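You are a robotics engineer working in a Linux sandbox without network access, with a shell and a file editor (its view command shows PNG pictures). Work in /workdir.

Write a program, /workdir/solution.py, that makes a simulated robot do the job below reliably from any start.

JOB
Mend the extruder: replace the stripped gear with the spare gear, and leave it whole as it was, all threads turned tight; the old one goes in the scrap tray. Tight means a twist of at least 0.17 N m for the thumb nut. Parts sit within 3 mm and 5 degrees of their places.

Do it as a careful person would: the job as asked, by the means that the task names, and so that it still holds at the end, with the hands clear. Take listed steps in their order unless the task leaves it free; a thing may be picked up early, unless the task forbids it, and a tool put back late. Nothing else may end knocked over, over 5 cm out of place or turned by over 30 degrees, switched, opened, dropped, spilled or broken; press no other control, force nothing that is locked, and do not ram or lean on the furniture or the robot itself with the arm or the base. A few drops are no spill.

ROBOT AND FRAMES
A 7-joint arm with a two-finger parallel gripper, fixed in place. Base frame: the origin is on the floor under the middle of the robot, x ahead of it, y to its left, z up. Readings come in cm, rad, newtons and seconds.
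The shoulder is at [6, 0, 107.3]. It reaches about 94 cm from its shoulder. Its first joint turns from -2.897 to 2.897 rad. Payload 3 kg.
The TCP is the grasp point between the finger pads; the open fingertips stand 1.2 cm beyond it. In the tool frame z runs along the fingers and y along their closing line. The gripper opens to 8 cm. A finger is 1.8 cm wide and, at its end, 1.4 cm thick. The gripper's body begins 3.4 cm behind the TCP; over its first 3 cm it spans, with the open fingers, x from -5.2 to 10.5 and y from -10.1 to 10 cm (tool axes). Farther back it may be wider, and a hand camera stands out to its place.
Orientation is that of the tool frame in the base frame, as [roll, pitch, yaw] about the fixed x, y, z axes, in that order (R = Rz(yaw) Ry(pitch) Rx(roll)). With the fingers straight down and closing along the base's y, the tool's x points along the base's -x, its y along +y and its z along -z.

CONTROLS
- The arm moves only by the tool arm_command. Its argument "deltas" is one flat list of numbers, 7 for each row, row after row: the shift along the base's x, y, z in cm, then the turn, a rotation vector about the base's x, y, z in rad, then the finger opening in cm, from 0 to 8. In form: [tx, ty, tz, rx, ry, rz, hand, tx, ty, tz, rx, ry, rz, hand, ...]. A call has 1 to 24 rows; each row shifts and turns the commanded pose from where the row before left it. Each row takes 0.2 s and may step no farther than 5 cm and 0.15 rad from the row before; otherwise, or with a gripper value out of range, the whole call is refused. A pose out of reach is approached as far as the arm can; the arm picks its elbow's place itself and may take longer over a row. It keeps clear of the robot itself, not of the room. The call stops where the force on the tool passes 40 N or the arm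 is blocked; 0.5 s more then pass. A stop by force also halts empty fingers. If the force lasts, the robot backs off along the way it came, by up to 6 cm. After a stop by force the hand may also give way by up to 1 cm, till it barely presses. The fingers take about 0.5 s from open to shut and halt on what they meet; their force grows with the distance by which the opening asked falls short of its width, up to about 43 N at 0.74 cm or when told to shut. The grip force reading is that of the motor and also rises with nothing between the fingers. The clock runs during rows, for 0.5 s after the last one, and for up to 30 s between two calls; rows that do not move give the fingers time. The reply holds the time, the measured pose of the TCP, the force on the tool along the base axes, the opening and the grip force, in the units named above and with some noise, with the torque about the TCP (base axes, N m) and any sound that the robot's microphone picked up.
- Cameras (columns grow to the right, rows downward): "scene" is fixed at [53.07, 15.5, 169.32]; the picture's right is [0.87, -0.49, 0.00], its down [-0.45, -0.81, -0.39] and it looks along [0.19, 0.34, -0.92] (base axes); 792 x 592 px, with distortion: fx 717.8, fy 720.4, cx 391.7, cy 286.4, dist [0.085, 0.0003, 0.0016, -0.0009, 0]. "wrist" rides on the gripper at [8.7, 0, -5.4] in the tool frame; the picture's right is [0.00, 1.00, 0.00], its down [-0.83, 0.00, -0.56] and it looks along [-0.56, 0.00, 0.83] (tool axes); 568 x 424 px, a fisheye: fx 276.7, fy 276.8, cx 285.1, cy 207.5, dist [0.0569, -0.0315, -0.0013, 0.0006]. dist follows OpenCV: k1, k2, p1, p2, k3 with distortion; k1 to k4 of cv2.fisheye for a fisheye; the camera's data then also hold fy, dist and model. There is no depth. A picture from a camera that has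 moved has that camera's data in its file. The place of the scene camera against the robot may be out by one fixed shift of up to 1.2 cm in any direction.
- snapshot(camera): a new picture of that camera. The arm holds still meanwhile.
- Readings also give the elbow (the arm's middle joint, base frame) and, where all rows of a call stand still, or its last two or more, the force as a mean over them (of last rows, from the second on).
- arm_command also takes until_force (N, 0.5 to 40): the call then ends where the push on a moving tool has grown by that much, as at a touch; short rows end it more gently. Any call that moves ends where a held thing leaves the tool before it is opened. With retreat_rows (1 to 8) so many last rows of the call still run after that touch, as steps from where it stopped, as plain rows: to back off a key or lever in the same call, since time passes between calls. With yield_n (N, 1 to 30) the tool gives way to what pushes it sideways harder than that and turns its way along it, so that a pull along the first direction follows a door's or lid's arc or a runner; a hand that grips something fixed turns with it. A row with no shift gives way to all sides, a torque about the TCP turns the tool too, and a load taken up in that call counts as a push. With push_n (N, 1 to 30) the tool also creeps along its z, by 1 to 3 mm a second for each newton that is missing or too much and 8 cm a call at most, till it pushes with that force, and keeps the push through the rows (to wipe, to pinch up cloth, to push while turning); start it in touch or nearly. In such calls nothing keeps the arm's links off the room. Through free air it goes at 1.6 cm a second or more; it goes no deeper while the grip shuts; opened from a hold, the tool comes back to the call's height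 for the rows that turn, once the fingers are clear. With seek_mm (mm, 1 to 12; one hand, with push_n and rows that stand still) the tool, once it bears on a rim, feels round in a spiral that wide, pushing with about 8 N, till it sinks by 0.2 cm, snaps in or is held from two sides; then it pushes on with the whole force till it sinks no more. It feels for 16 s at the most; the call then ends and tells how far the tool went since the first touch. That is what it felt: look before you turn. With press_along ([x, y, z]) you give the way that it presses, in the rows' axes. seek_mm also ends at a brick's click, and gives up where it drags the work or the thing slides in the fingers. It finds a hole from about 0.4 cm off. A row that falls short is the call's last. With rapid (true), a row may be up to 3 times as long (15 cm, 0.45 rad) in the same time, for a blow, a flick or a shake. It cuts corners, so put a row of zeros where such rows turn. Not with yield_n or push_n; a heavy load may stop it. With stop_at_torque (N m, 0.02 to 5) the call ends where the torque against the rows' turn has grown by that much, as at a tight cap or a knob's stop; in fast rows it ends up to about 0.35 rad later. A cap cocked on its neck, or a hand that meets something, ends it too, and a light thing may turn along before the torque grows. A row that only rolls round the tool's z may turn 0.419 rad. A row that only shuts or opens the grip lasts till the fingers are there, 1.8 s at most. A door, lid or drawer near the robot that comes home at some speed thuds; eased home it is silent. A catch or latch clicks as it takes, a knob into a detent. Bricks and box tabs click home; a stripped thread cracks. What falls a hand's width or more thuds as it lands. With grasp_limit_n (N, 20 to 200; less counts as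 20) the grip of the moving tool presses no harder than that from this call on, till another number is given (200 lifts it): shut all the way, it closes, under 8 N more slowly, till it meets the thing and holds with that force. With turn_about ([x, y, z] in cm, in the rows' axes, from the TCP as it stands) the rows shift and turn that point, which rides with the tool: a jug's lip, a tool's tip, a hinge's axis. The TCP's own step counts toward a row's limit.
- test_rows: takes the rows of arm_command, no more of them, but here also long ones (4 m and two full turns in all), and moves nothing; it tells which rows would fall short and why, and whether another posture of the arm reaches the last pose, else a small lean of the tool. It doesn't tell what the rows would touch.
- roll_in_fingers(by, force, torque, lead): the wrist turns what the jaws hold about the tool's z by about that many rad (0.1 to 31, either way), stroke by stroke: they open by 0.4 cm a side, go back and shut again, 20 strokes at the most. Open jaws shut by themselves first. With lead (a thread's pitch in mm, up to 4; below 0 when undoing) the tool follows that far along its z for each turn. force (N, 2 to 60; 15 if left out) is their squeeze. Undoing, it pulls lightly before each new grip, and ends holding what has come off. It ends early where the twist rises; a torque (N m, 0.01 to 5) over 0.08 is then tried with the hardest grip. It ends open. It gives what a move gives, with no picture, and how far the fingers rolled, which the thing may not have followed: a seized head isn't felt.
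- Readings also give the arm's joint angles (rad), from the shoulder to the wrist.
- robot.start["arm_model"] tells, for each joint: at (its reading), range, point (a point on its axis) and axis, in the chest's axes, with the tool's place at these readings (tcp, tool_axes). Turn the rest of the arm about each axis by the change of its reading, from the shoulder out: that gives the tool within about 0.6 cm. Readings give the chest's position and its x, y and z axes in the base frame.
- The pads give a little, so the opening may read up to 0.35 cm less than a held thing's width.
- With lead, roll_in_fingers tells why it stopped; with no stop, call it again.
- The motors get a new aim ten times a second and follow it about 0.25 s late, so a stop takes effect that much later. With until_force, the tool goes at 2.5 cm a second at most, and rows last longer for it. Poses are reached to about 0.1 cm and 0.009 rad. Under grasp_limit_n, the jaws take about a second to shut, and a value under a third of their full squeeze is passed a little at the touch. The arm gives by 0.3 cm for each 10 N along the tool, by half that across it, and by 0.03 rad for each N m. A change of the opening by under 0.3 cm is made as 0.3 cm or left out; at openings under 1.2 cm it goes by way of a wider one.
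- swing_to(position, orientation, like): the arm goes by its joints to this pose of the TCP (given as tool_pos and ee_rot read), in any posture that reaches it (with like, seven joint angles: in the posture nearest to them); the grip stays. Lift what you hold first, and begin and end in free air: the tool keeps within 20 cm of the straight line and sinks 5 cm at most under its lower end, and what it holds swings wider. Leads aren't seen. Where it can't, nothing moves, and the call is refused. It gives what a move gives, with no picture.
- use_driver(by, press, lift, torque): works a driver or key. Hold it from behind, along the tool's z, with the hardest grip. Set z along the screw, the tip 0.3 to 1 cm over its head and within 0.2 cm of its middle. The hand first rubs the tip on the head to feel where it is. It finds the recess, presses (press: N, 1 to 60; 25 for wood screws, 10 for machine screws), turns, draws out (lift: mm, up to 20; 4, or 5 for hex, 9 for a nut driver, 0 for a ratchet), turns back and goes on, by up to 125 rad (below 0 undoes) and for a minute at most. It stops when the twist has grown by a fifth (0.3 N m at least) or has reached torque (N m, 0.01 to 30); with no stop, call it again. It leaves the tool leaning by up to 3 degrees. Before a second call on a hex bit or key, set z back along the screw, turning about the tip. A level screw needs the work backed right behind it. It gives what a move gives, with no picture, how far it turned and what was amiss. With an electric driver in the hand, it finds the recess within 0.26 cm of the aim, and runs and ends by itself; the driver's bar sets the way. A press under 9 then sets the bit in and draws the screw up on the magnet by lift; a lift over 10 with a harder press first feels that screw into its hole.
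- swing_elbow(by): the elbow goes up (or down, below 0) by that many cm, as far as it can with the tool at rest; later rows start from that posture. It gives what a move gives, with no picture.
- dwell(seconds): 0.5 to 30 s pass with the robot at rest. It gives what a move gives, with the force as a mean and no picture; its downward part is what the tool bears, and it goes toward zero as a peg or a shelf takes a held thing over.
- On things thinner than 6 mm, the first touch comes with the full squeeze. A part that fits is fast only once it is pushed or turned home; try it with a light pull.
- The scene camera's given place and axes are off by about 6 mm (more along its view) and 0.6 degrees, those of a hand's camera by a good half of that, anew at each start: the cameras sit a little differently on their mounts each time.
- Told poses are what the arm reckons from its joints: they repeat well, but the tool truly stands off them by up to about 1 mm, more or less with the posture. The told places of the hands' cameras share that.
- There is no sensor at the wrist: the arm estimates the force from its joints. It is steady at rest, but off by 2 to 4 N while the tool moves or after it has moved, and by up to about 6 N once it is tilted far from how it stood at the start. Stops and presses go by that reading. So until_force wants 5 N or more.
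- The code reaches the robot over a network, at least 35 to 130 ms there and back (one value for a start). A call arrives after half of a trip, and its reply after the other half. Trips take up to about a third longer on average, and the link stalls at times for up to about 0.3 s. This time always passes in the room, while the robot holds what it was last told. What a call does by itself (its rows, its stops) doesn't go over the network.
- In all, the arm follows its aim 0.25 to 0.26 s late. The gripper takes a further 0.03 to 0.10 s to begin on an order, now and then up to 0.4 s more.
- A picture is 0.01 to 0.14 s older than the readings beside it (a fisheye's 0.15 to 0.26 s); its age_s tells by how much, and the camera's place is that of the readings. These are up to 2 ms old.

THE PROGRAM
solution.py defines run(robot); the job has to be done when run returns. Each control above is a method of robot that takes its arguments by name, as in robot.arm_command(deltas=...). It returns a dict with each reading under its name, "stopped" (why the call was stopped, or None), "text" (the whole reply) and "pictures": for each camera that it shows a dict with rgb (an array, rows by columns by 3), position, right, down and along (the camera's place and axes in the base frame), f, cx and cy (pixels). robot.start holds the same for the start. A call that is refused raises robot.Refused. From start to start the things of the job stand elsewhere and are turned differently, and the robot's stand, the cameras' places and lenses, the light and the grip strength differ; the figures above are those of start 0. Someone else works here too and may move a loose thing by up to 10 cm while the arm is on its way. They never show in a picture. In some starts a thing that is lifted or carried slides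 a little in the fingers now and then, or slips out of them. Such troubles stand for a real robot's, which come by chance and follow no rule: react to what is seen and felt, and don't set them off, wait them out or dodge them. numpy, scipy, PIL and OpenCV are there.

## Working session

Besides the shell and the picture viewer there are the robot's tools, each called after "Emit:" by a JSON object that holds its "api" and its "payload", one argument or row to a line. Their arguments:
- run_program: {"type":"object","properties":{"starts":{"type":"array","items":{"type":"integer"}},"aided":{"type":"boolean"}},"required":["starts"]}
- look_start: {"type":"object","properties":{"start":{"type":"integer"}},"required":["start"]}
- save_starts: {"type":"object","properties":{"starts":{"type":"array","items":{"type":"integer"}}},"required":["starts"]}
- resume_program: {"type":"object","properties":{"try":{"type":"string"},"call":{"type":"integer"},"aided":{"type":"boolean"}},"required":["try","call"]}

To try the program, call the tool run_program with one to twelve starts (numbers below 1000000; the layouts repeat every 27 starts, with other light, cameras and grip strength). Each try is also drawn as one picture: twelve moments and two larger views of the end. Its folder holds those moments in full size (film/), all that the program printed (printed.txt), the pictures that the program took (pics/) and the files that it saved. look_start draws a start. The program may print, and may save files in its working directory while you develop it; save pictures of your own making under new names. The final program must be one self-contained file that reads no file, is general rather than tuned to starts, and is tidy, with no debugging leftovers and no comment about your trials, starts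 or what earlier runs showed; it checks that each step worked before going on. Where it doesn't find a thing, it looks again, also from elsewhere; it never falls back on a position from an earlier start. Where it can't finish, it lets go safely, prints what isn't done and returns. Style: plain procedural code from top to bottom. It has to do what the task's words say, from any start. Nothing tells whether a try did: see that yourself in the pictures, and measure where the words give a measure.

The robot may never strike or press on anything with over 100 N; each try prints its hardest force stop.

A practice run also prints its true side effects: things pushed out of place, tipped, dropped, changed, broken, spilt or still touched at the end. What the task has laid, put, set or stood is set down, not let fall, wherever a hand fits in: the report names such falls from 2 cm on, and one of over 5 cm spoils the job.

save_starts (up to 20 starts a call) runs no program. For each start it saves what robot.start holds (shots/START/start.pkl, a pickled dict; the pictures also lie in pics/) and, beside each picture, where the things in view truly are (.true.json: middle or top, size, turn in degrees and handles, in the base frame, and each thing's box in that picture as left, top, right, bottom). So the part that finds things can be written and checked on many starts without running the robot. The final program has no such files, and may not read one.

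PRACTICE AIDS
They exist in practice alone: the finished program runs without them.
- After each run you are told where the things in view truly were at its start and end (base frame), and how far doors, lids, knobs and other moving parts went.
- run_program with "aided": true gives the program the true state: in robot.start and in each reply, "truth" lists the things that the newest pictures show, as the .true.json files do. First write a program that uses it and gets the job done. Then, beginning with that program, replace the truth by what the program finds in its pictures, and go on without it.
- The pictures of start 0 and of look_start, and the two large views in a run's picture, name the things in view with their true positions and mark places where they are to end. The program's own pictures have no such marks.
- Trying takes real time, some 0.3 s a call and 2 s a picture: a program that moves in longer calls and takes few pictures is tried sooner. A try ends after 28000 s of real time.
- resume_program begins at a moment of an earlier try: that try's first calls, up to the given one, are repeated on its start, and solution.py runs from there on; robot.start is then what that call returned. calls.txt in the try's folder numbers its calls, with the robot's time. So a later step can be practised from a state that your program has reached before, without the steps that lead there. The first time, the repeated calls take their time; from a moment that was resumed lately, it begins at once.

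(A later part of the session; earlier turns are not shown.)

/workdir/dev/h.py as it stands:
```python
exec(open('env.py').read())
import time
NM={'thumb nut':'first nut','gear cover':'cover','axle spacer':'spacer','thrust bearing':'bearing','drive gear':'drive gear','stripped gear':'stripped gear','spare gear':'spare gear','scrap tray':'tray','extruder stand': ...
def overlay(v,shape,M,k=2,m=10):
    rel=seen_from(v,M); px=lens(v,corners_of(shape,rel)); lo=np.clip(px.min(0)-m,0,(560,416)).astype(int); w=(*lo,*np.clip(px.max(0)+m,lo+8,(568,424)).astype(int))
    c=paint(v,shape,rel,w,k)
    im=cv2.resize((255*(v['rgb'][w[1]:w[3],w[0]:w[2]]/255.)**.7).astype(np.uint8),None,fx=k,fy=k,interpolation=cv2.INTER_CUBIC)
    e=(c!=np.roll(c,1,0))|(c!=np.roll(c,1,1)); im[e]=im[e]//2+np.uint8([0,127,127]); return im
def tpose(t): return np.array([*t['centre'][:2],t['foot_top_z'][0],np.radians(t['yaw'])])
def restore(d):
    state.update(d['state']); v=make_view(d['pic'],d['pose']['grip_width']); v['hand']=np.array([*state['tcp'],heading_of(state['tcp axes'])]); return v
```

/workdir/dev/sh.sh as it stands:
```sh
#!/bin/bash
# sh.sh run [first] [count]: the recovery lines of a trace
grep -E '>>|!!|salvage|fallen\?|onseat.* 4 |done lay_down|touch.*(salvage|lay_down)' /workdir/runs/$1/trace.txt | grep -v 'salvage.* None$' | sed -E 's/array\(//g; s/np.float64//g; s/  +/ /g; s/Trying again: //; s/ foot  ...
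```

```bash
cd /workdir && for s in 145 150 151; do echo == $s; dev/sh.sh 026_start$s 1 40; done
```

```text
== 145
75 184s !! park:first nut/travel/move None {'heard': 'thud'}
76 187s >> INJECT first nut [ 2.3 -8. ] z 91.0
76 187s >> slip.
87 205s onseat first nut 4 None share 0.05 TRUE [60.6, 50.4, 78.1] tilt 90
87 205s fallen? first nut [61.2 31.6 79. 0. ] -> [62.2 29.3 77.1] tilt 17 share 0.45 TRUE [60.8, 44.6, 86.6] tilt 0
87 205s fallen? first nut [61.2 38.8 86.5 0. ] -> [61.3 38.9 86.1] tilt 174 share 0.53 TRUE [60.8, 44.6, 86.6] tilt 0
87 205s fallen? first nut [67.2 52.8 86.5 0. ] -> [67.2 53.1 86.8] tilt 41 share 0.15 TRUE [60.6, 50.4, 78.1] tilt 90
87 205s fallen? first nut [64. 60.8 86.5 0. ] -> [64.3 60.5 86.6] tilt 159 share 0.30 TRUE [60.6, 50.4, 78.1] tilt 90
87 205s fallen? first nut [66.4 42.8 86.5 0. ] -> [67.3 42.7 85.6] tilt 106 share 0.29 TRUE [60.8, 44.6, 86.6] tilt 0
87 205s fallen? first nut [62. 35.2 83.5 0. ] -> [61.7 36. 83.9] tilt 155 share 0.35 TRUE [60.8, 44.6, 86.6] tilt 0
97 236s fallen? first nut [70.1 37.4 80.5 0. ] -> [70.9 37.5 79.4] tilt 51 share 0.52 TRUE [60.8, 44.6, 86.6] tilt 0
97 236s fallen? first nut [62.5 29. 76.8 0. ] -> [62.5 29.1 77.1] tilt 141 share 0.35 TRUE [60.8, 44.6, 86.6] tilt 0
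97 236s fallen? first nut [74.5 37. 80.5 0. ] -> [73.4 37.3 81.8] tilt 122 share 0.61 TRUE [60.8, 44.6, 86.6] tilt 0
97 236s fallen? first nut [70.1 44.6 80.5 0. ] -> [70.7 44.3 79.4] tilt 58 share 0.51 TRUE [60.8, 44.6, 86.6] tilt 0
97 236s fallen? first nut [58.9 31. 85. 0. ] -> [59.4 30.6 84. ] tilt 91 share 0.30 TRUE [60.8, 44.6, 86.6] tilt 0
97 236s fallen? first nut [60.1 35. 85. 0. ] -> [60.1 35.1 84.7] tilt 154 share 0.32 TRUE [60.8, 44.6, 86.6] tilt 0
107 271s fallen? first nut [74.6 36.9 82.3 0. ] -> [74.5 36.8 81.8] tilt 106 share 0.48 TRUE [60.8, 44.6, 86.6] tilt 0
107 271s fallen? first nut [63. 29.3 77.8 0. ] -> [62.2 29. 77.1] tilt 143 share 0.41 TRUE [60.8, 44.6, 86.6] tilt 0
107 271s fallen? first nut [67.8 28.9 85. 0. ] -> [67.5 28.7 84.4] tilt 167 share 0.32 TRUE [60.8, 44.6, 86.6] tilt 0
107 271s fallen? first nut [65. 35.7 86.5 0. ] -> [65.2 36.1 86.5] tilt 128 share 0.18 TRUE [60.8, 44.6, 86.6] tilt 0
107 271s fallen? first nut [64.2 33.7 83.5 0. ] -> [64.1 33.3 83. ] tilt 30 share 0.41 TRUE [60.8, 44.6, 86.6] tilt 0
107 271s fallen? first nut [73.4 36.5 77.8 0. ] -> [73.6 36.9 77.2] tilt 97 share 0.41 TRUE [60.8, 44.6, 86.6] tilt 0
126 317s fallen? first nut [73.8 36.6 79. 0. ] -> [73.4 36.6 79.3] tilt 48 share 0.56 TRUE [60.8, 44.6, 86.6] tilt 0
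126 317s fallen? first nut [62.2 29. 76.8 0. ] -> [62.6 28.9 76.6] tilt 177 share 0.39 TRUE [60.8, 44.6, 86.6] tilt 0
126 317s fallen? first nut [75.4 44.6 76.8 0. ] -> [76. 44.9 77.2] tilt 87 share 0.44 TRUE [60.8, 44.6, 86.6] tilt 0
126 317s fallen? first nut [60.2 31.8 85. 0. ] -> [60.6 31.6 84. ] tilt 67 share 0.20 TRUE [60.8, 44.6, 86.6] tilt 0
126 317s fallen? first nut [69.8 41. 82.3 0. ] -> [69.5 40.7 82.5] tilt 39 share 0.39 TRUE [60.8, 44.6, 86.6] tilt 0
126 317s fallen? first nut [69.8 42.6 86.5 0. ] -> [70.3 42.5 85.6] tilt 76 share 0.35 TRUE [60.8, 44.6, 86.6] tilt 0
136 351s fallen? first nut [73.9 36.9 77.8 0. ] -> [74.1 36.8 77.3] tilt 103 share 0.48 TRUE [60.8, 44.6, 86.6] tilt 0
136 351s fallen? first nut [75.1 36.5 82.3 0. ] -> [75.5 36.9 81.4] tilt 82 share 0.52 TRUE [60.8, 44.6, 86.6] tilt 0
136 351s fallen? first nut [75.1 45.3 80.5 0. ] -> [75. 44.4 81.3] tilt 79 share 0.50 TRUE [60.8, 44.6, 86.6] tilt 0
136 351s fallen? first nut [64.7 35.7 86.5 0. ] -> [65.1 36. 86.5] tilt 166 share 0.29 TRUE [60.8, 44.6, 86.6] tilt 0
136 351s fallen? first nut [62.3 28.9 76.8 0. ] -> [62.3 29. 77.1] tilt 144 share 0.40 TRUE [60.8, 44.6, 86.6] tilt 0
136 351s fallen? first nut [67.1 28.5 85. 0. ] -> [66.6 28.5 83.6] tilt 142 share 0.39 TRUE [60.8, 44.6, 86.6] tilt 0
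136 351s salvage first nut -0.6 ([75.5, 36.9, 82. ]), [3.27, 0. , 3.76, 1. ]))
141 373s touch retrieve/salvage/grasp goal 82.05 [75.55 36.86 89.09] [-0.7, 2.7, 1.9]
141 373s >> the fingers met something on their way to the first nut.
152 396s fallen? first nut [77. 36. 79. 0.] -> [77.3 36.2 77.2] tilt 97 share 0.32 TRUE [60.8, 44.6, 86.6] tilt 0
152 396s fallen? first nut [89.8 23.2 85. 0. ] -> [89.8 23.6 84.7] tilt 77 share 0.28 TRUE [60.8, 44.6, 86.6] tilt 0
152 396s fallen? first nut [77.8 45.2 80.5 0. ] -> [77.7 44.3 81.3] tilt 109 share 0.51 TRUE [60.8, 44.6, 86.6] tilt 0
== 150
170 379s >> INJECT spacer [-0.8 0. ] z 91.0
170 379s >> slip.
181 398s onseat spacer 4 0 share 0.52 TRUE [40.3, 65.2, 84.3] tilt 0
219 468s !! park:bearing/travel/move None {'heard': 'thud'}
220 470s >> INJECT bearing [ 9. -10.5] z 91.0
220 470s >> slip.
231 488s fallen? bearing [39.2 52. 76.8 0. ] -> [39. 51.9 76.5] tilt 0 share 0.93 TRUE [39.0, 52.0, 76.4] tilt 0
231 488s salvage bearing 0.4 ([38.9, 51.8, 77.4]), [0.92, 0.15, 3.6 , 1. ]))
254 542s done lay_down bearing [25.81 57.82 90.98] 
264 561s fallen? bearing [25.7 57.8 76.8 0. ] -> [25.7 57.9 76.5] tilt 2 share 0.93 TRUE [25.7, 58.0, 76.4] tilt 0
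302 631s !! get_rid_of_stripped_gear/scrap:stripped gear/need/find:tray/travel/move None {'heard': 'thud'}
303 634s >> INJECT stripped gear [ 6.5 -14.1] z 91.0
303 634s >> slip.
314 651s fallen? stripped gear [38.5 56.1 76.8 0. ] -> [38.6 56.3 76.7] tilt 5 share 0.77 TRUE [38.5, 56.3, 77.0] tilt 0
324 674s onseat stripped gear 4 None share -0.67 TRUE [38.5, 56.3, 77.0] tilt 0
324 674s fallen? stripped gear [38.6 56.3 76.8 0. ] -> [38.5 56.3 76.7] tilt 4 share 0.78 TRUE [38.5, 56.3, 77.0] tilt 0
324 674s salvage stripped gear 0.4 ([38. , 55.8, 78.8]), [ 3.67, -0.6 , 3.4 , 1. ]))
334 694s >> the fingers did not get hold of the stripped gear.
347 722s onseat stripped gear 4 None share -0.24 TRUE [38.9, 56.5, 77.0] tilt 0
347 722s fallen? stripped gear [38.9 56.3 76.8 0. ] -> [39. 56.4 76.6] tilt 2 share 0.78 TRUE [38.9, 56.5, 77.0] tilt 0
347 722s salvage stripped gear 0.4 ([38.7, 56.2, 78.7]), [0.65, 0.3 , 3.4 , 1. ]))
368 771s touch get_rid_of_stripped_gear/retrieve/lay_down/feel_for_table goal 77.93 [45.28 37.71 78.66] [0.6, 2.2, 0.1]
370 774s done lay_down stripped gear [45.21 37.72 90.95] 
379 790s fallen? stripped gear [45.3 38.2 76.8 0. ] -> [45.3 38. 76.6] tilt 2 share 0.72 TRUE [45.3, 38.1, 77.0] tilt 0
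433 875s >> the stripped gear does not stand where the hand can take it.
443 892s fallen? stripped gear [45.1 38.2 76.8 0. ] -> [45.3 38. 76.6] tilt 2 share 0.72 TRUE [45.3, 38.1, 77.0] tilt 0
443 892s salvage stripped gear 0.4 ([45.3, 38. , 78.6]), [0. , 0. , 3.4, 1. ]))
462 938s touch get_rid_of_stripped_gear/retrieve/lay_down/feel_for_table goal 77.77 [45.34 38.11 78.67] [1.3, 0.3, 0.2]
464 941s done lay_down stripped gear [45.28 38.07 90.98] 
473 958s fallen? stripped gear [45.3 38.1 76.8 0. ] -> [45.4 38.1 76.6] tilt 3 share 0.72 TRUE [45.4, 38.2, 77.0] tilt 0
527 1047s >> the stripped gear does not stand where the hand can take it.
537 1064s fallen? stripped gear [45.2 37.9 76.8 0. ] -> [45.4 38.1 76.6] tilt 2 share 0.72 TRUE [45.4, 38.2, 77.0] tilt 0
537 1064s salvage stripped gear 0.4 ([45.3, 38.1, 78.6]), [0.65, 0. , 3.4 , 1. ]))
556 1108s touch get_rid_of_stripped_gear/retrieve/lay_down/feel_for_table goal 77.78 [45.36 38.15 78.57] [0.7, 2.8, 0.4]
558 1110s done lay_down stripped gear [45.29 38.08 90.97] 
567 1127s fallen? stripped gear [45.3 38.2 76.8 0. ] -> [45.4 38.2 76.6] tilt 2 share 0.70 TRUE [45.4, 38.3, 77.0] tilt 0
621 1212s >> the stripped gear does not stand where the hand can take it.
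631 1229s fallen? stripped gear [45.3 38.1 76.8 0. ] -> [45.4 38.2 76.6] tilt 2 share 0.70 TRUE [45.4, 38.3, 77.0] tilt 0
631 1229s salvage stripped gear 0.4 ([45.4, 38.3, 78.6]), [2.23, 0. , 3.4 , 1. ]))
649 1270s touch get_rid_of_stripped_gear/retrieve/lay_down/feel_for_table goal 77.79 [45.31 38.13 78.64] [0.0, 0.3, -0.1]
== 151
123 298s >> INJECT second nut [ 7.6 -0.4] z 91.0
123 298s >> slip.
135 318s onseat second nut 4 0.6 share 0.86 TRUE [65.4, 34.9, 87.2] tilt 0
199 435s >> INJECT spacer [-5. -4.4] z 91.0
199 435s >> slip.
211 455s onseat spacer 4 None share -0.01 TRUE [54.9, 37.7, 82.3] tilt 0
211 455s fallen? spacer [54.7 37.7 82.3 0. ] -> [55. 37.7 82.3] tilt 2 share 0.91 TRUE [54.9, 37.7, 82.3] tilt 0
211 455s salvage spacer 0.4 ([55. , 37.7, 83.3]), [0.79, 0. , 2.8 , 1. ]))
228 496s touch retrieve/lay_down/feel_for_table goal 77.16 [48.45 28.96 77.71] [0.1, 0.1, 0.1]
230 499s done lay_down spacer [48.38 28.92 90.99] 
239 515s fallen? spacer [48.4 28.9 76.8 0. ] -> [48.5 28.9 76.7] tilt 1 share 0.95 TRUE [48.4, 28.9, 76.7] tilt 0
252 537s >> INJECT bearing [2.5 0. ] z 91.0
252 537s >> slip.
264 558s onseat bearing 4 0.09 share 0.87 TRUE [62.2, 37.1, 84.5] tilt 0
325 672s !! get_rid_of_stripped_gear/scrap:stripped gear/need/find:tray/travel/move None {'heard': 'thud'}
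326 675s >> INJECT stripped gear [ 10.4 -13.5] z 91.0
326 675s >> slip.
337 692s fallen? stripped gear [62.2 23.2 76.8 0. ] -> [62.3 23.2 76.7] tilt 4 share 0.69 TRUE [62.2, 23.2, 77.0] tilt 0
337 692s salvage stripped gear 0.4 ([62.3, 23.3, 78.9]), [2.23, 0. , 3.4 , 1. ]))
355 736s touch get_rid_of_stripped_gear/retrieve/lay_down/feel_for_table goal 78.07 [78.53 11.89 78.86] [0.1, 0.7, -0.2]
357 739s done lay_down stripped gear [78.45 11.94 90.94] 
366 755s fallen? stripped gear [78.4 11.9 76.8 0. ] -> [78.5 11.9 76.6] tilt 2 share 0.78 TRUE [78.5, 11.9, 77.0] tilt 0
414 827s >> INJECT stripped gear [ 30. -11.9] z 88.9
414 827s >> slip.
425 845s fallen? stripped gear [78.5 11.9 76.8 0. ] -> [78.5 11.9 76.5] tilt 1 share 0.76 TRUE [78.5, 11.9, 77.0] tilt 0
425 845s salvage stripped gear 0.4 ([78.5, 11.9, 78.5]), [2.62, 0. , 3.4 , 1. ]))
443 885s touch get_rid_of_stripped_gear/retrieve/lay_down/feel_for_table goal 77.73 [78.54 11.93 78.47] [0.2, -0.1, -1.0]
445 888s done lay_down stripped gear [78.42 11.98 90.97] 
454 904s fallen? stripped gear [78.5 11.9 76.8 0. ] -> [78.5 11.9 76.6] tilt 2 share 0.80 TRUE [78.5, 12.0, 77.0] tilt 0
508 981s >> the stripped gear does not stand where the hand can take it.
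518 997s fallen? stripped gear [78.4 11.9 76.8 0. ] -> [78.5 11.9 76.6] tilt 1 share 0.80 TRUE [78.5, 12.0, 77.0] tilt 0
518 997s salvage stripped gear 0.4 ([78.5, 11.9, 78.6]), [2.23, 0. , 3.4 , 1. ]))
536 1037s touch get_rid_of_stripped_gear/retrieve/lay_down/feel_for_table goal 77.76 [78.6 11.92 78.53] [0.7, -0.8, 1.4]
538 1040s done lay_down stripped gear [78.47 11.92 91. ] 
547 1056s fallen? stripped gear [78.5 11.9 76.8 0. ] -> [78.6 11.9 76.5] tilt 0 share 0.80 TRUE [78.6, 12.0, 77.0] tilt 0
601 1133s >> the stripped gear does not stand where the hand can take it.
611 1150s fallen? stripped gear [78.6 11.9 76.8 0. ] -> [78.6 11.9 76.6] tilt 1 share 0.78 TRUE [78.6, 12.0, 77.0] tilt 0
611 1150s salvage stripped gear 0.4 ([78.6, 11.9, 78.6]), [0.39, 0. , 3.4 , 1. ]))
629 1192s touch get_rid_of_stripped_gear/retrieve/lay_down/feel_for_table goal 77.75 [78.54 11.91 78.57] [0.3, -0.3, -0.4]
631 1194s done lay_down stripped gear [78.45 11.89 90.92] 
```

```bash
cd /workdir && awk '$1>=379 && $1<=440' runs/026_start150/trace.txt | cut -c1-200; echo; tail -12 runs/026_start218/trace.txt | cut -c1-200; echo; tail -25 runs/026_start141/trace.txt | cut -c1-200; cat runs/026_start141/printed.txt | tail; cat runs/026_start218/printed.txt | tail
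```

```text
379 790s fallen? stripped gear [45.3 38.2 76.8  0. ] -> [45.3 38.  76.6] tilt 2 share 0.72 TRUE [45.3, 38.1, 77.0] foot 76.0 tilt 0
379 790s done retrieve stripped gear  [46.98 39.19 92.04] 
383 801s sight stripped gear OK z 91 share 0.50 [45.14 37.81 76.    1.17] err [-0.32 -0.1 ] yaw -14.8 tilt 0.0
388 809s sight stripped gear FAILED z 84 share 0.26 [45.14 37.81 76.    1.17] err [-0.31  0.12] yaw -14.8 tilt 0.0
393 816s sight stripped gear OK z 91 share 0.54 [45.14 37.77 76.    1.17] err [-0.35 -0.12] yaw -14.9 tilt 0.0
398 824s sight stripped gear FAILED z 84 share 0.21 [45.14 37.77 76.    1.17] err [-0.35  0.12] yaw -14.9 tilt 0.0
403 830s sight stripped gear OK z 91 share 0.45 [45.15 37.82 76.    1.33] err [-0.3 -0.1] yaw -6.1 tilt 0.0
408 839s sight stripped gear FAILED z 84 share 0.22 [45.15 37.82 76.    1.33] err [-0.28  0.15] yaw -6.1 tilt 0.0
413 846s sight stripped gear OK z 91 share 0.42 [45.15 37.82 76.    1.6 ] err [-0.3 -0.1] yaw 9.9 tilt 0.0
418 854s sight stripped gear FAILED z 84 share 0.28 [45.15 37.82 76.    1.6 ] err [-0.31  0.08] yaw 9.9 tilt 0.0
423 860s sight stripped gear OK z 91 share 0.50 [45.15 37.79 76.    2.56] err [-0.32 -0.12] yaw -25.1 tilt 0.0
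428 868s sight stripped gear FAILED z 84 share 0.18 [45.15 37.79 76.    2.56] err [-0.34  0.05] yaw -25.1 tilt 0.0
433 875s sight stripped gear OK z 91 share 0.50 [45.12 37.81 76.    3.78] err [-0.33 -0.09] yaw 44.4 tilt 0.0
433 875s >> Trying again: the stripped gear does not stand where the hand can take it.

1185 2296s done park cover  [22.96 57.56 83.54] 
1185 2296s >> Trying again: the cover has to be gripped anew.
1192 2306s sight cover OK z 91 share 0.91 [23.14 57.16 76.    1.83] err [-0.06  0.05] yaw -0.4 tilt 180.0
1199 2317s sight cover OK z 84 share 0.89 [23.15 57.25 76.    1.83] err [0.06 0.04] yaw -0.4 tilt 180.0
1205 2327s done pick_up cover  [23.05 57.57 77.54] 
1207 2333s parking cover (array([23. , 57.6, 77.6]), '1.83 lean -0.30')
1213 2347s touch put_on:cover/park:cover/feel_for_table goal 77.37 [23.07 57.67 77.53] [-0.1, 0.8, 1.9]
1216 2350s sight cover OK z 84 share 0.89 [23.16 57.31 76.    1.83] err [0.02 0.04] yaw 0.1 tilt 180.0
1216 2350s done park cover  [23.   57.63 83.54] 
1216 2350s >> Trying again: the cover has to be gripped anew.
1216 2350s >> Giving up: the same step went wrong again and again.
1217 2354s >> Not done: the first nut is not fitted; the second nut is not fitted; the cover is not fitted; the second nut is not tight; the first nut is not tight.

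672 1324s fallen? spacer [69.1 28.1 76.8  0. ] -> [69.  28.  76.7] tilt 87 share 0.94 TRUE [69.0, 28.0, 76.6] foot 75.7 tilt 90
672 1324s salvage spacer 0.4 (array([68.8, 27.6, 77.6]), array([1.05, 0.4 , 2.8 , 1.  ]))
685 1352s parking spacer (array([67.6, 35.6, 78.3]), '1.83 lean -0.90')
693 1367s !! retrieve/lay_down/feel_for_table/feel_to None {'the forearm leant on something, up to 14 N': ''}
694 1370s !! retrieve/lay_down/set_grip None {'the forearm leant on something, up to 14 N': ''}
695 1371s !! retrieve/lay_down/rise/move None {'the forearm leant on something, up to 7 N': ''}
695 1373s done lay_down spacer  [67.6  35.56 90.96] 
696 1373s !! retrieve/locate/look_round/move None {'out of reach, approached as far as the arm can': 'row 3 (row 3: the arm is stretched; short by 0.1 cm and 0.122 rad)'}
696 1374s >> Trying again: the arm was stopped: out of reach, approached as far as the arm can.
698 1375s !! retrieve/locate/look_round/move None {'out of reach, approached as far as the arm can': 'row 1 (row 1: the arm is stretched; short by 0.1 cm and 0.122 rad)'}
698 1376s >> Trying again: the arm was stopped: out of reach, approached as far as the arm can.
700 1377s !! retrieve/locate/look_round/move None {'out of reach, approached as far as the arm can': 'row 1 (row 1: the arm is stretched; short by 0.1 cm and 0.122 rad)'}
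700 1378s >> Trying again: the arm was stopped: out of reach, approached as far as the arm can.
702 1379s !! retrieve/locate/look_round/move None {'out of reach, approached as far as the arm can': 'row 1 (row 1: the arm is stretched; short by 0.1 cm and 0.122 rad)'}
702 1380s >> Trying again: the arm was stopped: out of reach, approached as far as the arm can.
704 1381s !! retrieve/locate/look_round/move None {'out of reach, approached as far as the arm can': 'row 1 (row 1: the arm is stretched; short by 0.1 cm and 0.122 rad)'}
704 1382s >> Trying again: the arm was stopped: out of reach, approached as far as the arm can.
706 1383s !! retrieve/locate/look_round/move None {'out of reach, approached as far as the arm can': 'row 1 (row 1: the arm is stretched; short by 0.1 cm and 0.122 rad)'}
706 1384s >> Trying again: the arm was stopped: out of reach, approached as far as the arm can.
708 1384s !! retrieve/locate/look_round/move None {'out of reach, approached as far as the arm can': 'row 1 (row 1: the arm is stretched; short by 0.1 cm and 0.122 rad)'}
708 1385s >> Trying again: the arm was stopped: out of reach, approached as far as the arm can.
710 1386s !! retrieve/locate/look_round/move None {'out of reach, approached as far as the arm can': 'row 1 (row 1: the arm is stretched; short by 0.1 cm and 0.122 rad)'}
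710 1387s >> Trying again: the arm was stopped: out of reach, approached as far as the arm can.
710 1387s >> Giving up: the same step went wrong again and again.
711 1388s >> Not done: the first nut is not fitted; the second nut is not fitted; the cover is not fitted; the spacer is not fitted; the first nut is not tight; the second nut is not tight.
Giving up: the same step went wrong again and again.
Not done: the first nut is not fitted; the second nut is not fitted; the cover is not fitted; the spacer is not fitted; the first nut is not tight; the second nut is not tight.
real 1499 cpu 101 sim 1388 calls 712
Giving up: the same step went wrong again and again.
Not done: the first nut is not fitted; the second nut is not fitted; the cover is not fitted; the second nut is not tight; the first nut is not tight.
real 2254 cpu 171 sim 2354 calls 1218
```

```bash
cd /workdir && cat dev/env.py dev/l.py dev/t15.py dev/mkl.py dev/mont.py; ls /tmp/*.pkl
```

```text
import glob,sys
sys.path.insert(0,'/workdir/dev')
from data import *
for f in sorted(glob.glob('/workdir/src/[a-y]_*.py')): exec(compile(open(f).read(),f,'exec'),globals())
state['mount']=np.zeros(6)
state['camera place']=np.array([8.67,0,-5.34]); state['camera axes']=np.array([[0,1,0],[-.8268,0,-.5625],[-.5625,0,.8268]])
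np.set_printoptions(precision=2,suppress=True,linewidth=200)
exec(open('h.py').read())
import copy
cv2.setNumThreads(1)
B=pickle.load(open('/tmp/lost.pkl','rb'))
def get(b):
    state.update(copy.deepcopy(b['state'])); state.update(b['map']); state['at'].pop(b['name'],0)
    return [make_view(dict(p,rgb=cv2.imdecode(p['rgb'],1)),8) for p in b['pics']]
def crop(v,c,h=34,k=2):
    x,y=np.clip(project(v,c),h,(567-h,423-h)).astype(int)
    return cv2.resize((255*(v['rgb'][y-h:y+h,x-h:x+h]/255.)**.7).astype(np.uint8),None,fx=k,fy=k,interpolation=cv2.INTER_CUBIC)
exec(open('l.py').read())
sel=[int(x) for x in sys.argv[2:]]
for k,b in [(k,b) for k,b in enumerate(B) if not sel or k in sel][int(sys.argv[1])::2]:
    t=b['true']
    if not t or t['centre'][2]>89: continue
    n=b['name']; d=np.linalg.norm(t['centre'][:2]-b['at'][:2]); state['held']=None
    V=get(b); state['fitted'].pop(n,0); state['held']=None; state['heading']=0.; state['lean']=0.
    if np.linalg.norm(t['centre'][:2]-seat_of(n)[:2])<.5: continue
    t0=time.time(); M=make_out(V,n,b['at']); s=state['at']['stand']; w=turned(t['centre'][:2]-s[:2],-s[3])
    head='%d %s w%s z%.1f tilt %d d%.0f'%(k,n.replace('first ','').replace('second ',''),w.round(0),t['centre'][2],t['tilt'],d)
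    if M is None: print(head,'NONE',flush=True); continue
    c=(M@(*widest_of(n)[0],1))[:3]; t1=time.time(); clear_map(n,upright_pose(M)); p=None
    for lv,(tl,mg) in enumerate(((np.inf, 0.4), (7, 0.4), (7, -0.6), (2, -0.6))):
        p=plan_salvage(n,M,free_room(n,headroom=0,tallest=tl),mg)
        if p: break
    print(head,'| %.0f'%np.degrees(np.arccos(M[2,2])),'e%.1f'%np.linalg.norm((c-t['centre'])[:2]),'|',('lean %.2f op %.1f z %.1f level %d'%(p[2],p[3],p[0][2]-c[2],lv)) if p else 'NOPLAN','%.0f+%.0fs'%(t1-t0,time.time()-t1),flush=True)
exec(open('h.py').read())
import re
RN={v:k for k,v in NM.items()}; RN['second nut']='thumb nut'
B=[]
for run in sys.argv[1:]:
    tr=open(f'/workdir/runs/{run}/trace.txt').read()
    L=pickle.load(open(f'/workdir/runs/{run}/log.pkl','rb'))
    D=load(run); first=[d for d in D if 'get_to_know' in d['tag']][-10:]
    st=[d for d in D if d['tag'].startswith('find')][0]['state']; state.update(st); state['at']=dict(st['at'])
    map_bench([make_view(d['pic'],8) for d in first],st['at']['stand']); MAP=dict(grid=state['grid'],heights=state['heights'])
    for m in re.finditer(r'^(\d+) \d+s LOST (\D+) (\S+) (\S+) (\S+)',tr,re.M):
        i=int(m[1]); n=m[2]; at=np.array([float(x) for x in m.groups()[2:]])
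        P=[r for t,r in L[i:i+12] if r.get('pictures') and 'look_round' in t][:4]
        st=P[0]['state']; T={}
        for r in P:
            for q in r['truth']:
                if 'centre' in q: T[q['name'],tuple(q['centre'])]=q
        C=[q for (k,_),q in T.items() if k==RN[n]]
        if 'nut' in n:
            other='second nut' if n=='first nut' else 'first nut'; state.update(st)
            o=seat_of(other)[:2] if other in st['fitted'] else st['at'].get(other,seat_of(other))[:2]
            C=[q for q in sorted(C,key=lambda q:-np.linalg.norm(q['centre'][:2]-o)) if np.linalg.norm(q['centre'][:2]-o)>1.5]
        B.append(dict(run=run,i=i,name=n,at=at,pics=[r['pictures']['wrist'] for r in P],state=st,map=MAP,true=C[0] if C else None,all=list(T.values())))
pickle.dump(B,open('/tmp/lost.pkl','wb')); print(len(B)); print([b['true'] for b in B if b['true'] and b['true']['tilt']>20][0])
import sys
from PIL import Image, ImageDraw
def mont(files,out,cols=3,scale=1.0,crop=None):
    ims=[Image.open(f).convert('RGB') for f in files]
    if crop: ims=[i.crop(crop) for i in ims]
    w=int(max(i.width for i in ims)*scale); h=int(max(i.height for i in ims)*scale)
    rows=(len(ims)+cols-1)//cols
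    W=Image.new('RGB',(w*cols,h*rows))
    for k,(i,f) in enumerate(zip(ims,files)):
        i=i.resize((int(i.width*scale),int(i.height*scale)),Image.LANCZOS)
        ImageDraw.Draw(i).text((3,3),'/'.join(f.split('/')[-3:]),fill=(0,255,0))
        W.paste(i,((k%cols)*w,(k//cols)*h))
    W.save(out,quality=90)
if __name__=='__main__':
    a=sys.argv
    crop=None
    fs=a[4:]
    if fs[0].startswith('crop='): crop=tuple(map(int,fs[0][5:].split(','))); fs=fs[1:]
    mont(fs,a[1],int(a[2]),float(a[3]),crop)
/tmp/R.pkl
/tmp/bench.pkl
/tmp/lost.pkl
```

```bash
cd /workdir/dev && cat h.py data.py | head -80
```

```text
exec(open('env.py').read())
import time
NM={'thumb nut':'first nut','gear cover':'cover','axle spacer':'spacer','thrust bearing':'bearing','drive gear':'drive gear','stripped gear':'stripped gear','spare gear':'spare gear','scrap tray':'tray','extruder stand':'stand'}
def overlay(v,shape,M,k=2,m=10):
    rel=seen_from(v,M); px=lens(v,corners_of(shape,rel)); lo=np.clip(px.min(0)-m,0,(560,416)).astype(int); w=(*lo,*np.clip(px.max(0)+m,lo+8,(568,424)).astype(int))
    c=paint(v,shape,rel,w,k)
    im=cv2.resize((255*(v['rgb'][w[1]:w[3],w[0]:w[2]]/255.)**.7).astype(np.uint8),None,fx=k,fy=k,interpolation=cv2.INTER_CUBIC)
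    e=(c!=np.roll(c,1,0))|(c!=np.roll(c,1,1)); im[e]=im[e]//2+np.uint8([0,127,127]); return im
def tpose(t): return np.array([*t['centre'][:2],t['foot_top_z'][0],np.radians(t['yaw'])])
def restore(d):
    state.update(d['state']); v=make_view(d['pic'],d['pose']['grip_width']); v['hand']=np.array([*state['tcp'],heading_of(state['tcp axes'])]); return v
import pickle, numpy as np, cv2
def load(run):
    L=pickle.load(open(f'/workdir/runs/{run}/log.pkl','rb'))
    out=[]; last=None
    for i,(t,r) in enumerate(L):
        if 'tool_pos' in r: last=r
        if r.get('pictures'):
            for cam,pic in r['pictures'].items():
                if pic['rgb'].ndim<3: pic=dict(pic,rgb=cv2.imdecode(pic['rgb'],1))
                out.append(dict(i=i,tag=t,cam=cam,pic=pic,truth=r.get('truth',[]),pose=last,state=r.get('state')))
    return out
def th(d,name):
    return [t for t in d['truth'] if t['name']==name and 'centre' in t]
def tile(ims,cols,path,scale=1):
    ims=[np.dstack([i]*3) if i.ndim==2 else i for i in ims]
    ims=[np.clip(i,0,255).astype(np.uint8) for i in ims]
    h=max(i.shape[0] for i in ims); w=max(i.shape[1] for i in ims)
    ims=[np.pad(i,((0,h-i.shape[0]+2),(0,w-i.shape[1]+2),(0,0))) for i in ims]
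    while len(ims)%cols: ims.append(ims[0]*0)
    im=np.vstack([np.hstack(ims[k:k+cols]) for k in range(0,len(ims),cols)])
    if scale!=1: im=cv2.resize(im,None,fx=scale,fy=scale,interpolation=cv2.INTER_AREA if scale<1 else cv2.INTER_CUBIC)
    cv2.imwrite(path,im[...,::-1],[cv2.IMWRITE_JPEG_QUALITY,92])
```

```bash
cd /workdir && grep -n "cover" runs/026_start218/trace.txt | tail -60 | head -30 | cut -c1-190
```

```text
200:986 1944s done pick_up cover  [23.12 57.61 77.51] 
201:988 1950s parking cover (array([23. , 57.6, 77.6]), '1.83 lean -0.30')
202:997 1966s sight cover OK z 83 share 0.89 [23.12 57.27 76.    1.83] err [ 0.06 -0.03] yaw -0.4 tilt 180.0
203:997 1966s done park cover  [23.03 57.51 83.38] 
204:997 1966s >> Trying again: the cover has to be gripped anew.
205:1004 1977s sight cover OK z 91 share 0.91 [23.07 57.17 76.    1.83] err [-0.04  0.02] yaw -0.3 tilt 180.0
206:1011 1988s sight cover OK z 84 share 0.88 [23.12 57.23 76.    1.83] err [ 0.02 -0.03] yaw -0.4 tilt 180.0
207:1017 1998s done pick_up cover  [23.03 57.51 77.59] 
208:1019 2004s parking cover (array([23. , 57.6, 77.6]), '1.83 lean -0.30')
209:1025 2018s touch put_on:cover/park:cover/feel_for_table goal 77.37 [23.03 57.61 77.59] [-2.3, 1.0, 2.2]
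210:1028 2021s sight cover OK z 84 share 0.87 [23.09 57.36 76.    1.83] err [ 0.06 -0.01] yaw 0.1 tilt 180.0
211:1028 2021s done park cover  [23.   57.62 83.57] 
212:1028 2021s >> Trying again: the cover has to be gripped anew.
213:1035 2032s sight cover OK z 91 share 0.91 [23.07 57.29 76.    1.83] err [-0.02  0.02] yaw 0.1 tilt 180.0
214:1042 2042s sight cover OK z 84 share 0.88 [23.08 57.37 76.    1.83] err [ 0.07 -0.  ] yaw -0.0 tilt 180.0
215:1048 2052s done pick_up cover  [23.01 57.68 77.54] 
216:1050 2059s parking cover (array([23. , 57.6, 77.6]), '1.83 lean -0.30')
217:1059 2076s sight cover OK z 83 share 0.89 [23.13 57.29 76.    1.83] err [-0.02 -0.03] yaw -0.0 tilt 180.0
218:1059 2076s done park cover  [23.01 57.58 83.39] 
219:1059 2076s >> Trying again: the cover has to be gripped anew.
220:1066 2086s sight cover OK z 91 share 0.91 [23.07 57.21 76.    1.83] err [-0.09 -0.  ] yaw 0.0 tilt 180.0
221:1073 2097s sight cover OK z 84 share 0.88 [23.13 57.3  76.    1.83] err [-0.   -0.03] yaw 0.0 tilt 180.0
222:1079 2107s done pick_up cover  [23.01 57.69 77.58] 
223:1081 2114s parking cover (array([23. , 57.6, 77.6]), '1.83 lean -0.30')
224:1090 2130s sight cover OK z 83 share 0.88 [23.13 57.29 76.    1.84] err [-0.02 -0.02] yaw 0.3 tilt 180.0
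225:1090 2130s done park cover  [23.   57.62 83.35] 
226:1090 2130s >> Trying again: the cover has to be gripped anew.
227:1097 2141s sight cover OK z 91 share 0.90 [23.1  57.19 76.    1.84] err [-0.1  -0.03] yaw 0.3 tilt 180.0
228:1104 2151s sight cover OK z 84 share 0.89 [23.14 57.29 76.    1.84] err [-0.02 -0.04] yaw 0.3 tilt 180.0
229:1110 2162s done pick_up cover  [23.06 57.6  77.52] 
```

```bash
cd /workdir && for s in 136 147; do echo == $s; grep -E 'INJECT|fallen\?|salvage|parking' runs/026_start$s/trace.txt | grep -v 'None$' | sed -E 's/array\(//g; s/  +/ /g; s/ foot [0-9.]+//' | cut -c1-140 | awk '/nut/' | head -26; done
```

```text
== 136
71 171s parking first nut ([43.6, 65. , 77.6]), '1.05 lean 0.00')
76 183s >> INJECT first nut [-12.4 11.6] z 91.0
87 201s fallen? first nut [43.2 64.1 76.8 0. ] -> [43.3 63.9 76.9] tilt 1 share 0.96 TRUE [43.3, 63.9, 76.7] tilt 0
87 201s salvage first nut 0.4 ([43.3, 63.9, 77.8]), [1.18, 0. , 3.76, 1. ]))
98 228s parking first nut ([44.6, 66. , 77.6]), '1.05 lean 0.00')
117 265s fallen? first nut [44.6 66. 76.8 0. ] -> [44.5 66.1 76.9] tilt 1 share 0.96 TRUE [44.5, 66.0, 76.7] tilt 0
156 369s parking second nut ([45.4, 39.1, 77.6]), '1.31 lean 0.00')
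161 379s >> INJECT second nut [ 0.4 -10.7] z 91.0
172 397s fallen? second nut [48. 39.9 76.8 0. ] -> [47.9 39.9 76.9] tilt 2 share 0.95 TRUE [47.9, 39.8, 76.7] tilt 0
172 397s salvage second nut 0.4 ([47.8, 39.7, 77.9]), [1.05, 0.15, 3.76, 1. ]))
185 426s parking second nut ([72.3, 33. , 77.7]), '0.79 lean 0.15')
204 466s fallen? second nut [72.4 33.1 76.8 0. ] -> [72.4 33.2 76.6] tilt 177 share 0.91 TRUE [72.4, 33.1, 76.7] tilt 0
204 466s salvage second nut 0.4 ([72.1, 33.5, 77.6]), [5.5 , 0.4 , 3.76, 1. ]))
218 498s parking second nut ([72.9, 30.3, 78.3]), '5.24 lean -0.90')
233 527s fallen? second nut [72.8 30.7 76.8 0. ] -> [73. 30.7 77.2] tilt 92 share 0.86 TRUE [72.9, 30.8, 77.2] tilt 90
233 527s salvage second nut 0.4 ([73.3, 30.4, 77.8]), [2.23, 0.4 , 3.76, 1. ]))
246 554s parking second nut ([72.9, 30.3, 78.3]), '5.24 lean -0.90')
266 595s fallen? second nut [72.8 30.4 76.8 0. ] -> [72.7 30.3 76.6] tilt 176 share 0.93 TRUE [72.7, 30.2, 76.7] tilt 0
266 595s salvage second nut 0.4 ([72.6, 30.7, 77.6]), [4.97, 0.4 , 3.76, 1. ]))
290 643s fallen? second nut [68.6 29.1 76.8 0. ] -> [68.4 28.9 76.6] tilt 176 share 0.91 TRUE [68.4, 28.8, 76.7] tilt 180
290 643s salvage second nut 0.4 ([68.3, 29.3, 77.6]), [4.97, 0.4 , 3.76, 1. ]))
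304 675s parking second nut ([72.9, 30.3, 78.3]), '5.24 lean -0.90')
323 711s fallen? second nut [71.7 30.2 76.8 0. ] -> [71.8 30.4 77.2] tilt 88 share 0.85 TRUE [72.0, 30.2, 77.2] tilt 90
323 711s salvage second nut 0.4 ([71.6, 30.8, 77.8]), [5.24, 0.4 , 3.76, 1. ]))
337 743s parking second nut ([72.9, 30.3, 78.3]), '5.24 lean -0.90')
354 777s fallen? second nut [73.2 30.5 76.8 0. ] -> [73.3 30.5 76.5] tilt 178 share 0.90 TRUE [73.3, 30.5, 76.7] tilt 0
== 147
71 168s parking first nut ([53. , 58.1, 77.6]), '6.02 lean 0.00')
74 176s >> INJECT first nut [-10.4 -0.5] z 91.0
86 196s fallen? first nut [50.3 66.1 76.8 0. ] -> [50.5 65.8 76.9] tilt 2 share 0.94 TRUE [50.5, 65.9, 76.7] tilt 0
96 218s fallen? first nut [50.5 65.8 76.8 0. ] -> [50.4 65.9 76.9] tilt 1 share 0.97 TRUE [50.5, 65.9, 76.7] tilt 0
96 218s salvage first nut 0.4 ([50.3, 65.9, 77.9]), [ 3.14, -0.15, 3.76, 1. ]))
109 246s parking first nut ([46.1, 44.3, 77.7]), '1.31 lean -0.15')
128 288s fallen? first nut [46. 44.1 76.8 0. ] -> [45.9 44.1 76.9] tilt 1 share 0.96 TRUE [46.0, 44.2, 76.7] tilt 0
167 391s parking second nut ([77.5, 22.3, 77.6]), '1.05 lean 0.00')
171 401s >> INJECT second nut [13.7 -1.5] z 91.0
182 420s fallen? second nut [73.4 38.9 76.8 0. ] -> [73.4 38.8 76.9] tilt 3 share 0.94 TRUE [73.4, 38.8, 76.7] tilt 0
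182 420s salvage second nut 0.4 ([73.6, 38.4, 77.9]), [1.96, 0.4 , 3.76, 1. ]))
206 468s fallen? second nut [66.2 34.4 76.8 0. ] -> [66.4 34.4 76.9] tilt 2 share 0.91 TRUE [66.4, 34.4, 76.7] tilt 0
216 491s fallen? second nut [66.3 34.4 76.8 0. ] -> [66.4 34.4 76.9] tilt 1 share 0.93 TRUE [66.4, 34.4, 76.7] tilt 0
216 491s salvage second nut 0.4 ([66.3, 34.2, 77.9]), [1.18, 0.15, 3.76, 1. ]))
229 521s parking second nut ([77.4, 22.2, 77.7]), '1.05 lean 0.15')
248 559s fallen? second nut [77.4 22.3 76.8 0. ] -> [77.4 22.3 76.6] tilt 177 share 0.94 TRUE [77.5, 22.3, 76.7] tilt 0
248 559s salvage second nut 0.4 ([77.4, 22.7, 77.6]), [4.84, 0.4 , 3.76, 1. ]))
262 592s parking second nut ([77.7, 22.4, 78.3]), '4.97 lean -0.90')
279 627s fallen? second nut [77.3 22.8 76.8 0. ] -> [77.4 22.7 76.6] tilt 176 share 0.77 TRUE [77.4, 22.8, 77.2] tilt 90
279 627s salvage second nut 0.4 ([77.3, 23.1, 77.6]), [4.84, 0.4 , 3.76, 1. ]))
293 660s parking second nut ([77.7, 22.4, 78.3]), '4.97 lean -0.90')
310 694s fallen? second nut [77.7 22.4 76.8 0. ] -> [77.6 22.4 76.6] tilt 176 share 0.92 TRUE [77.7, 22.4, 76.7] tilt 180
310 694s salvage second nut 0.4 ([77.6, 22.8, 77.6]), [4.84, 0.4 , 3.76, 1. ]))
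324 726s parking second nut ([77.7, 22.4, 78.3]), '4.97 lean -0.90')
341 760s fallen? second nut [77.7 22.8 76.8 0. ] -> [77.8 23. 77.2] tilt 89 share 0.86 TRUE [77.9, 22.9, 77.2] tilt 90
341 760s salvage second nut 0.4 ([77.7, 23.4, 77.8]), [4.97, 0.4 , 3.76, 1. ]))
```

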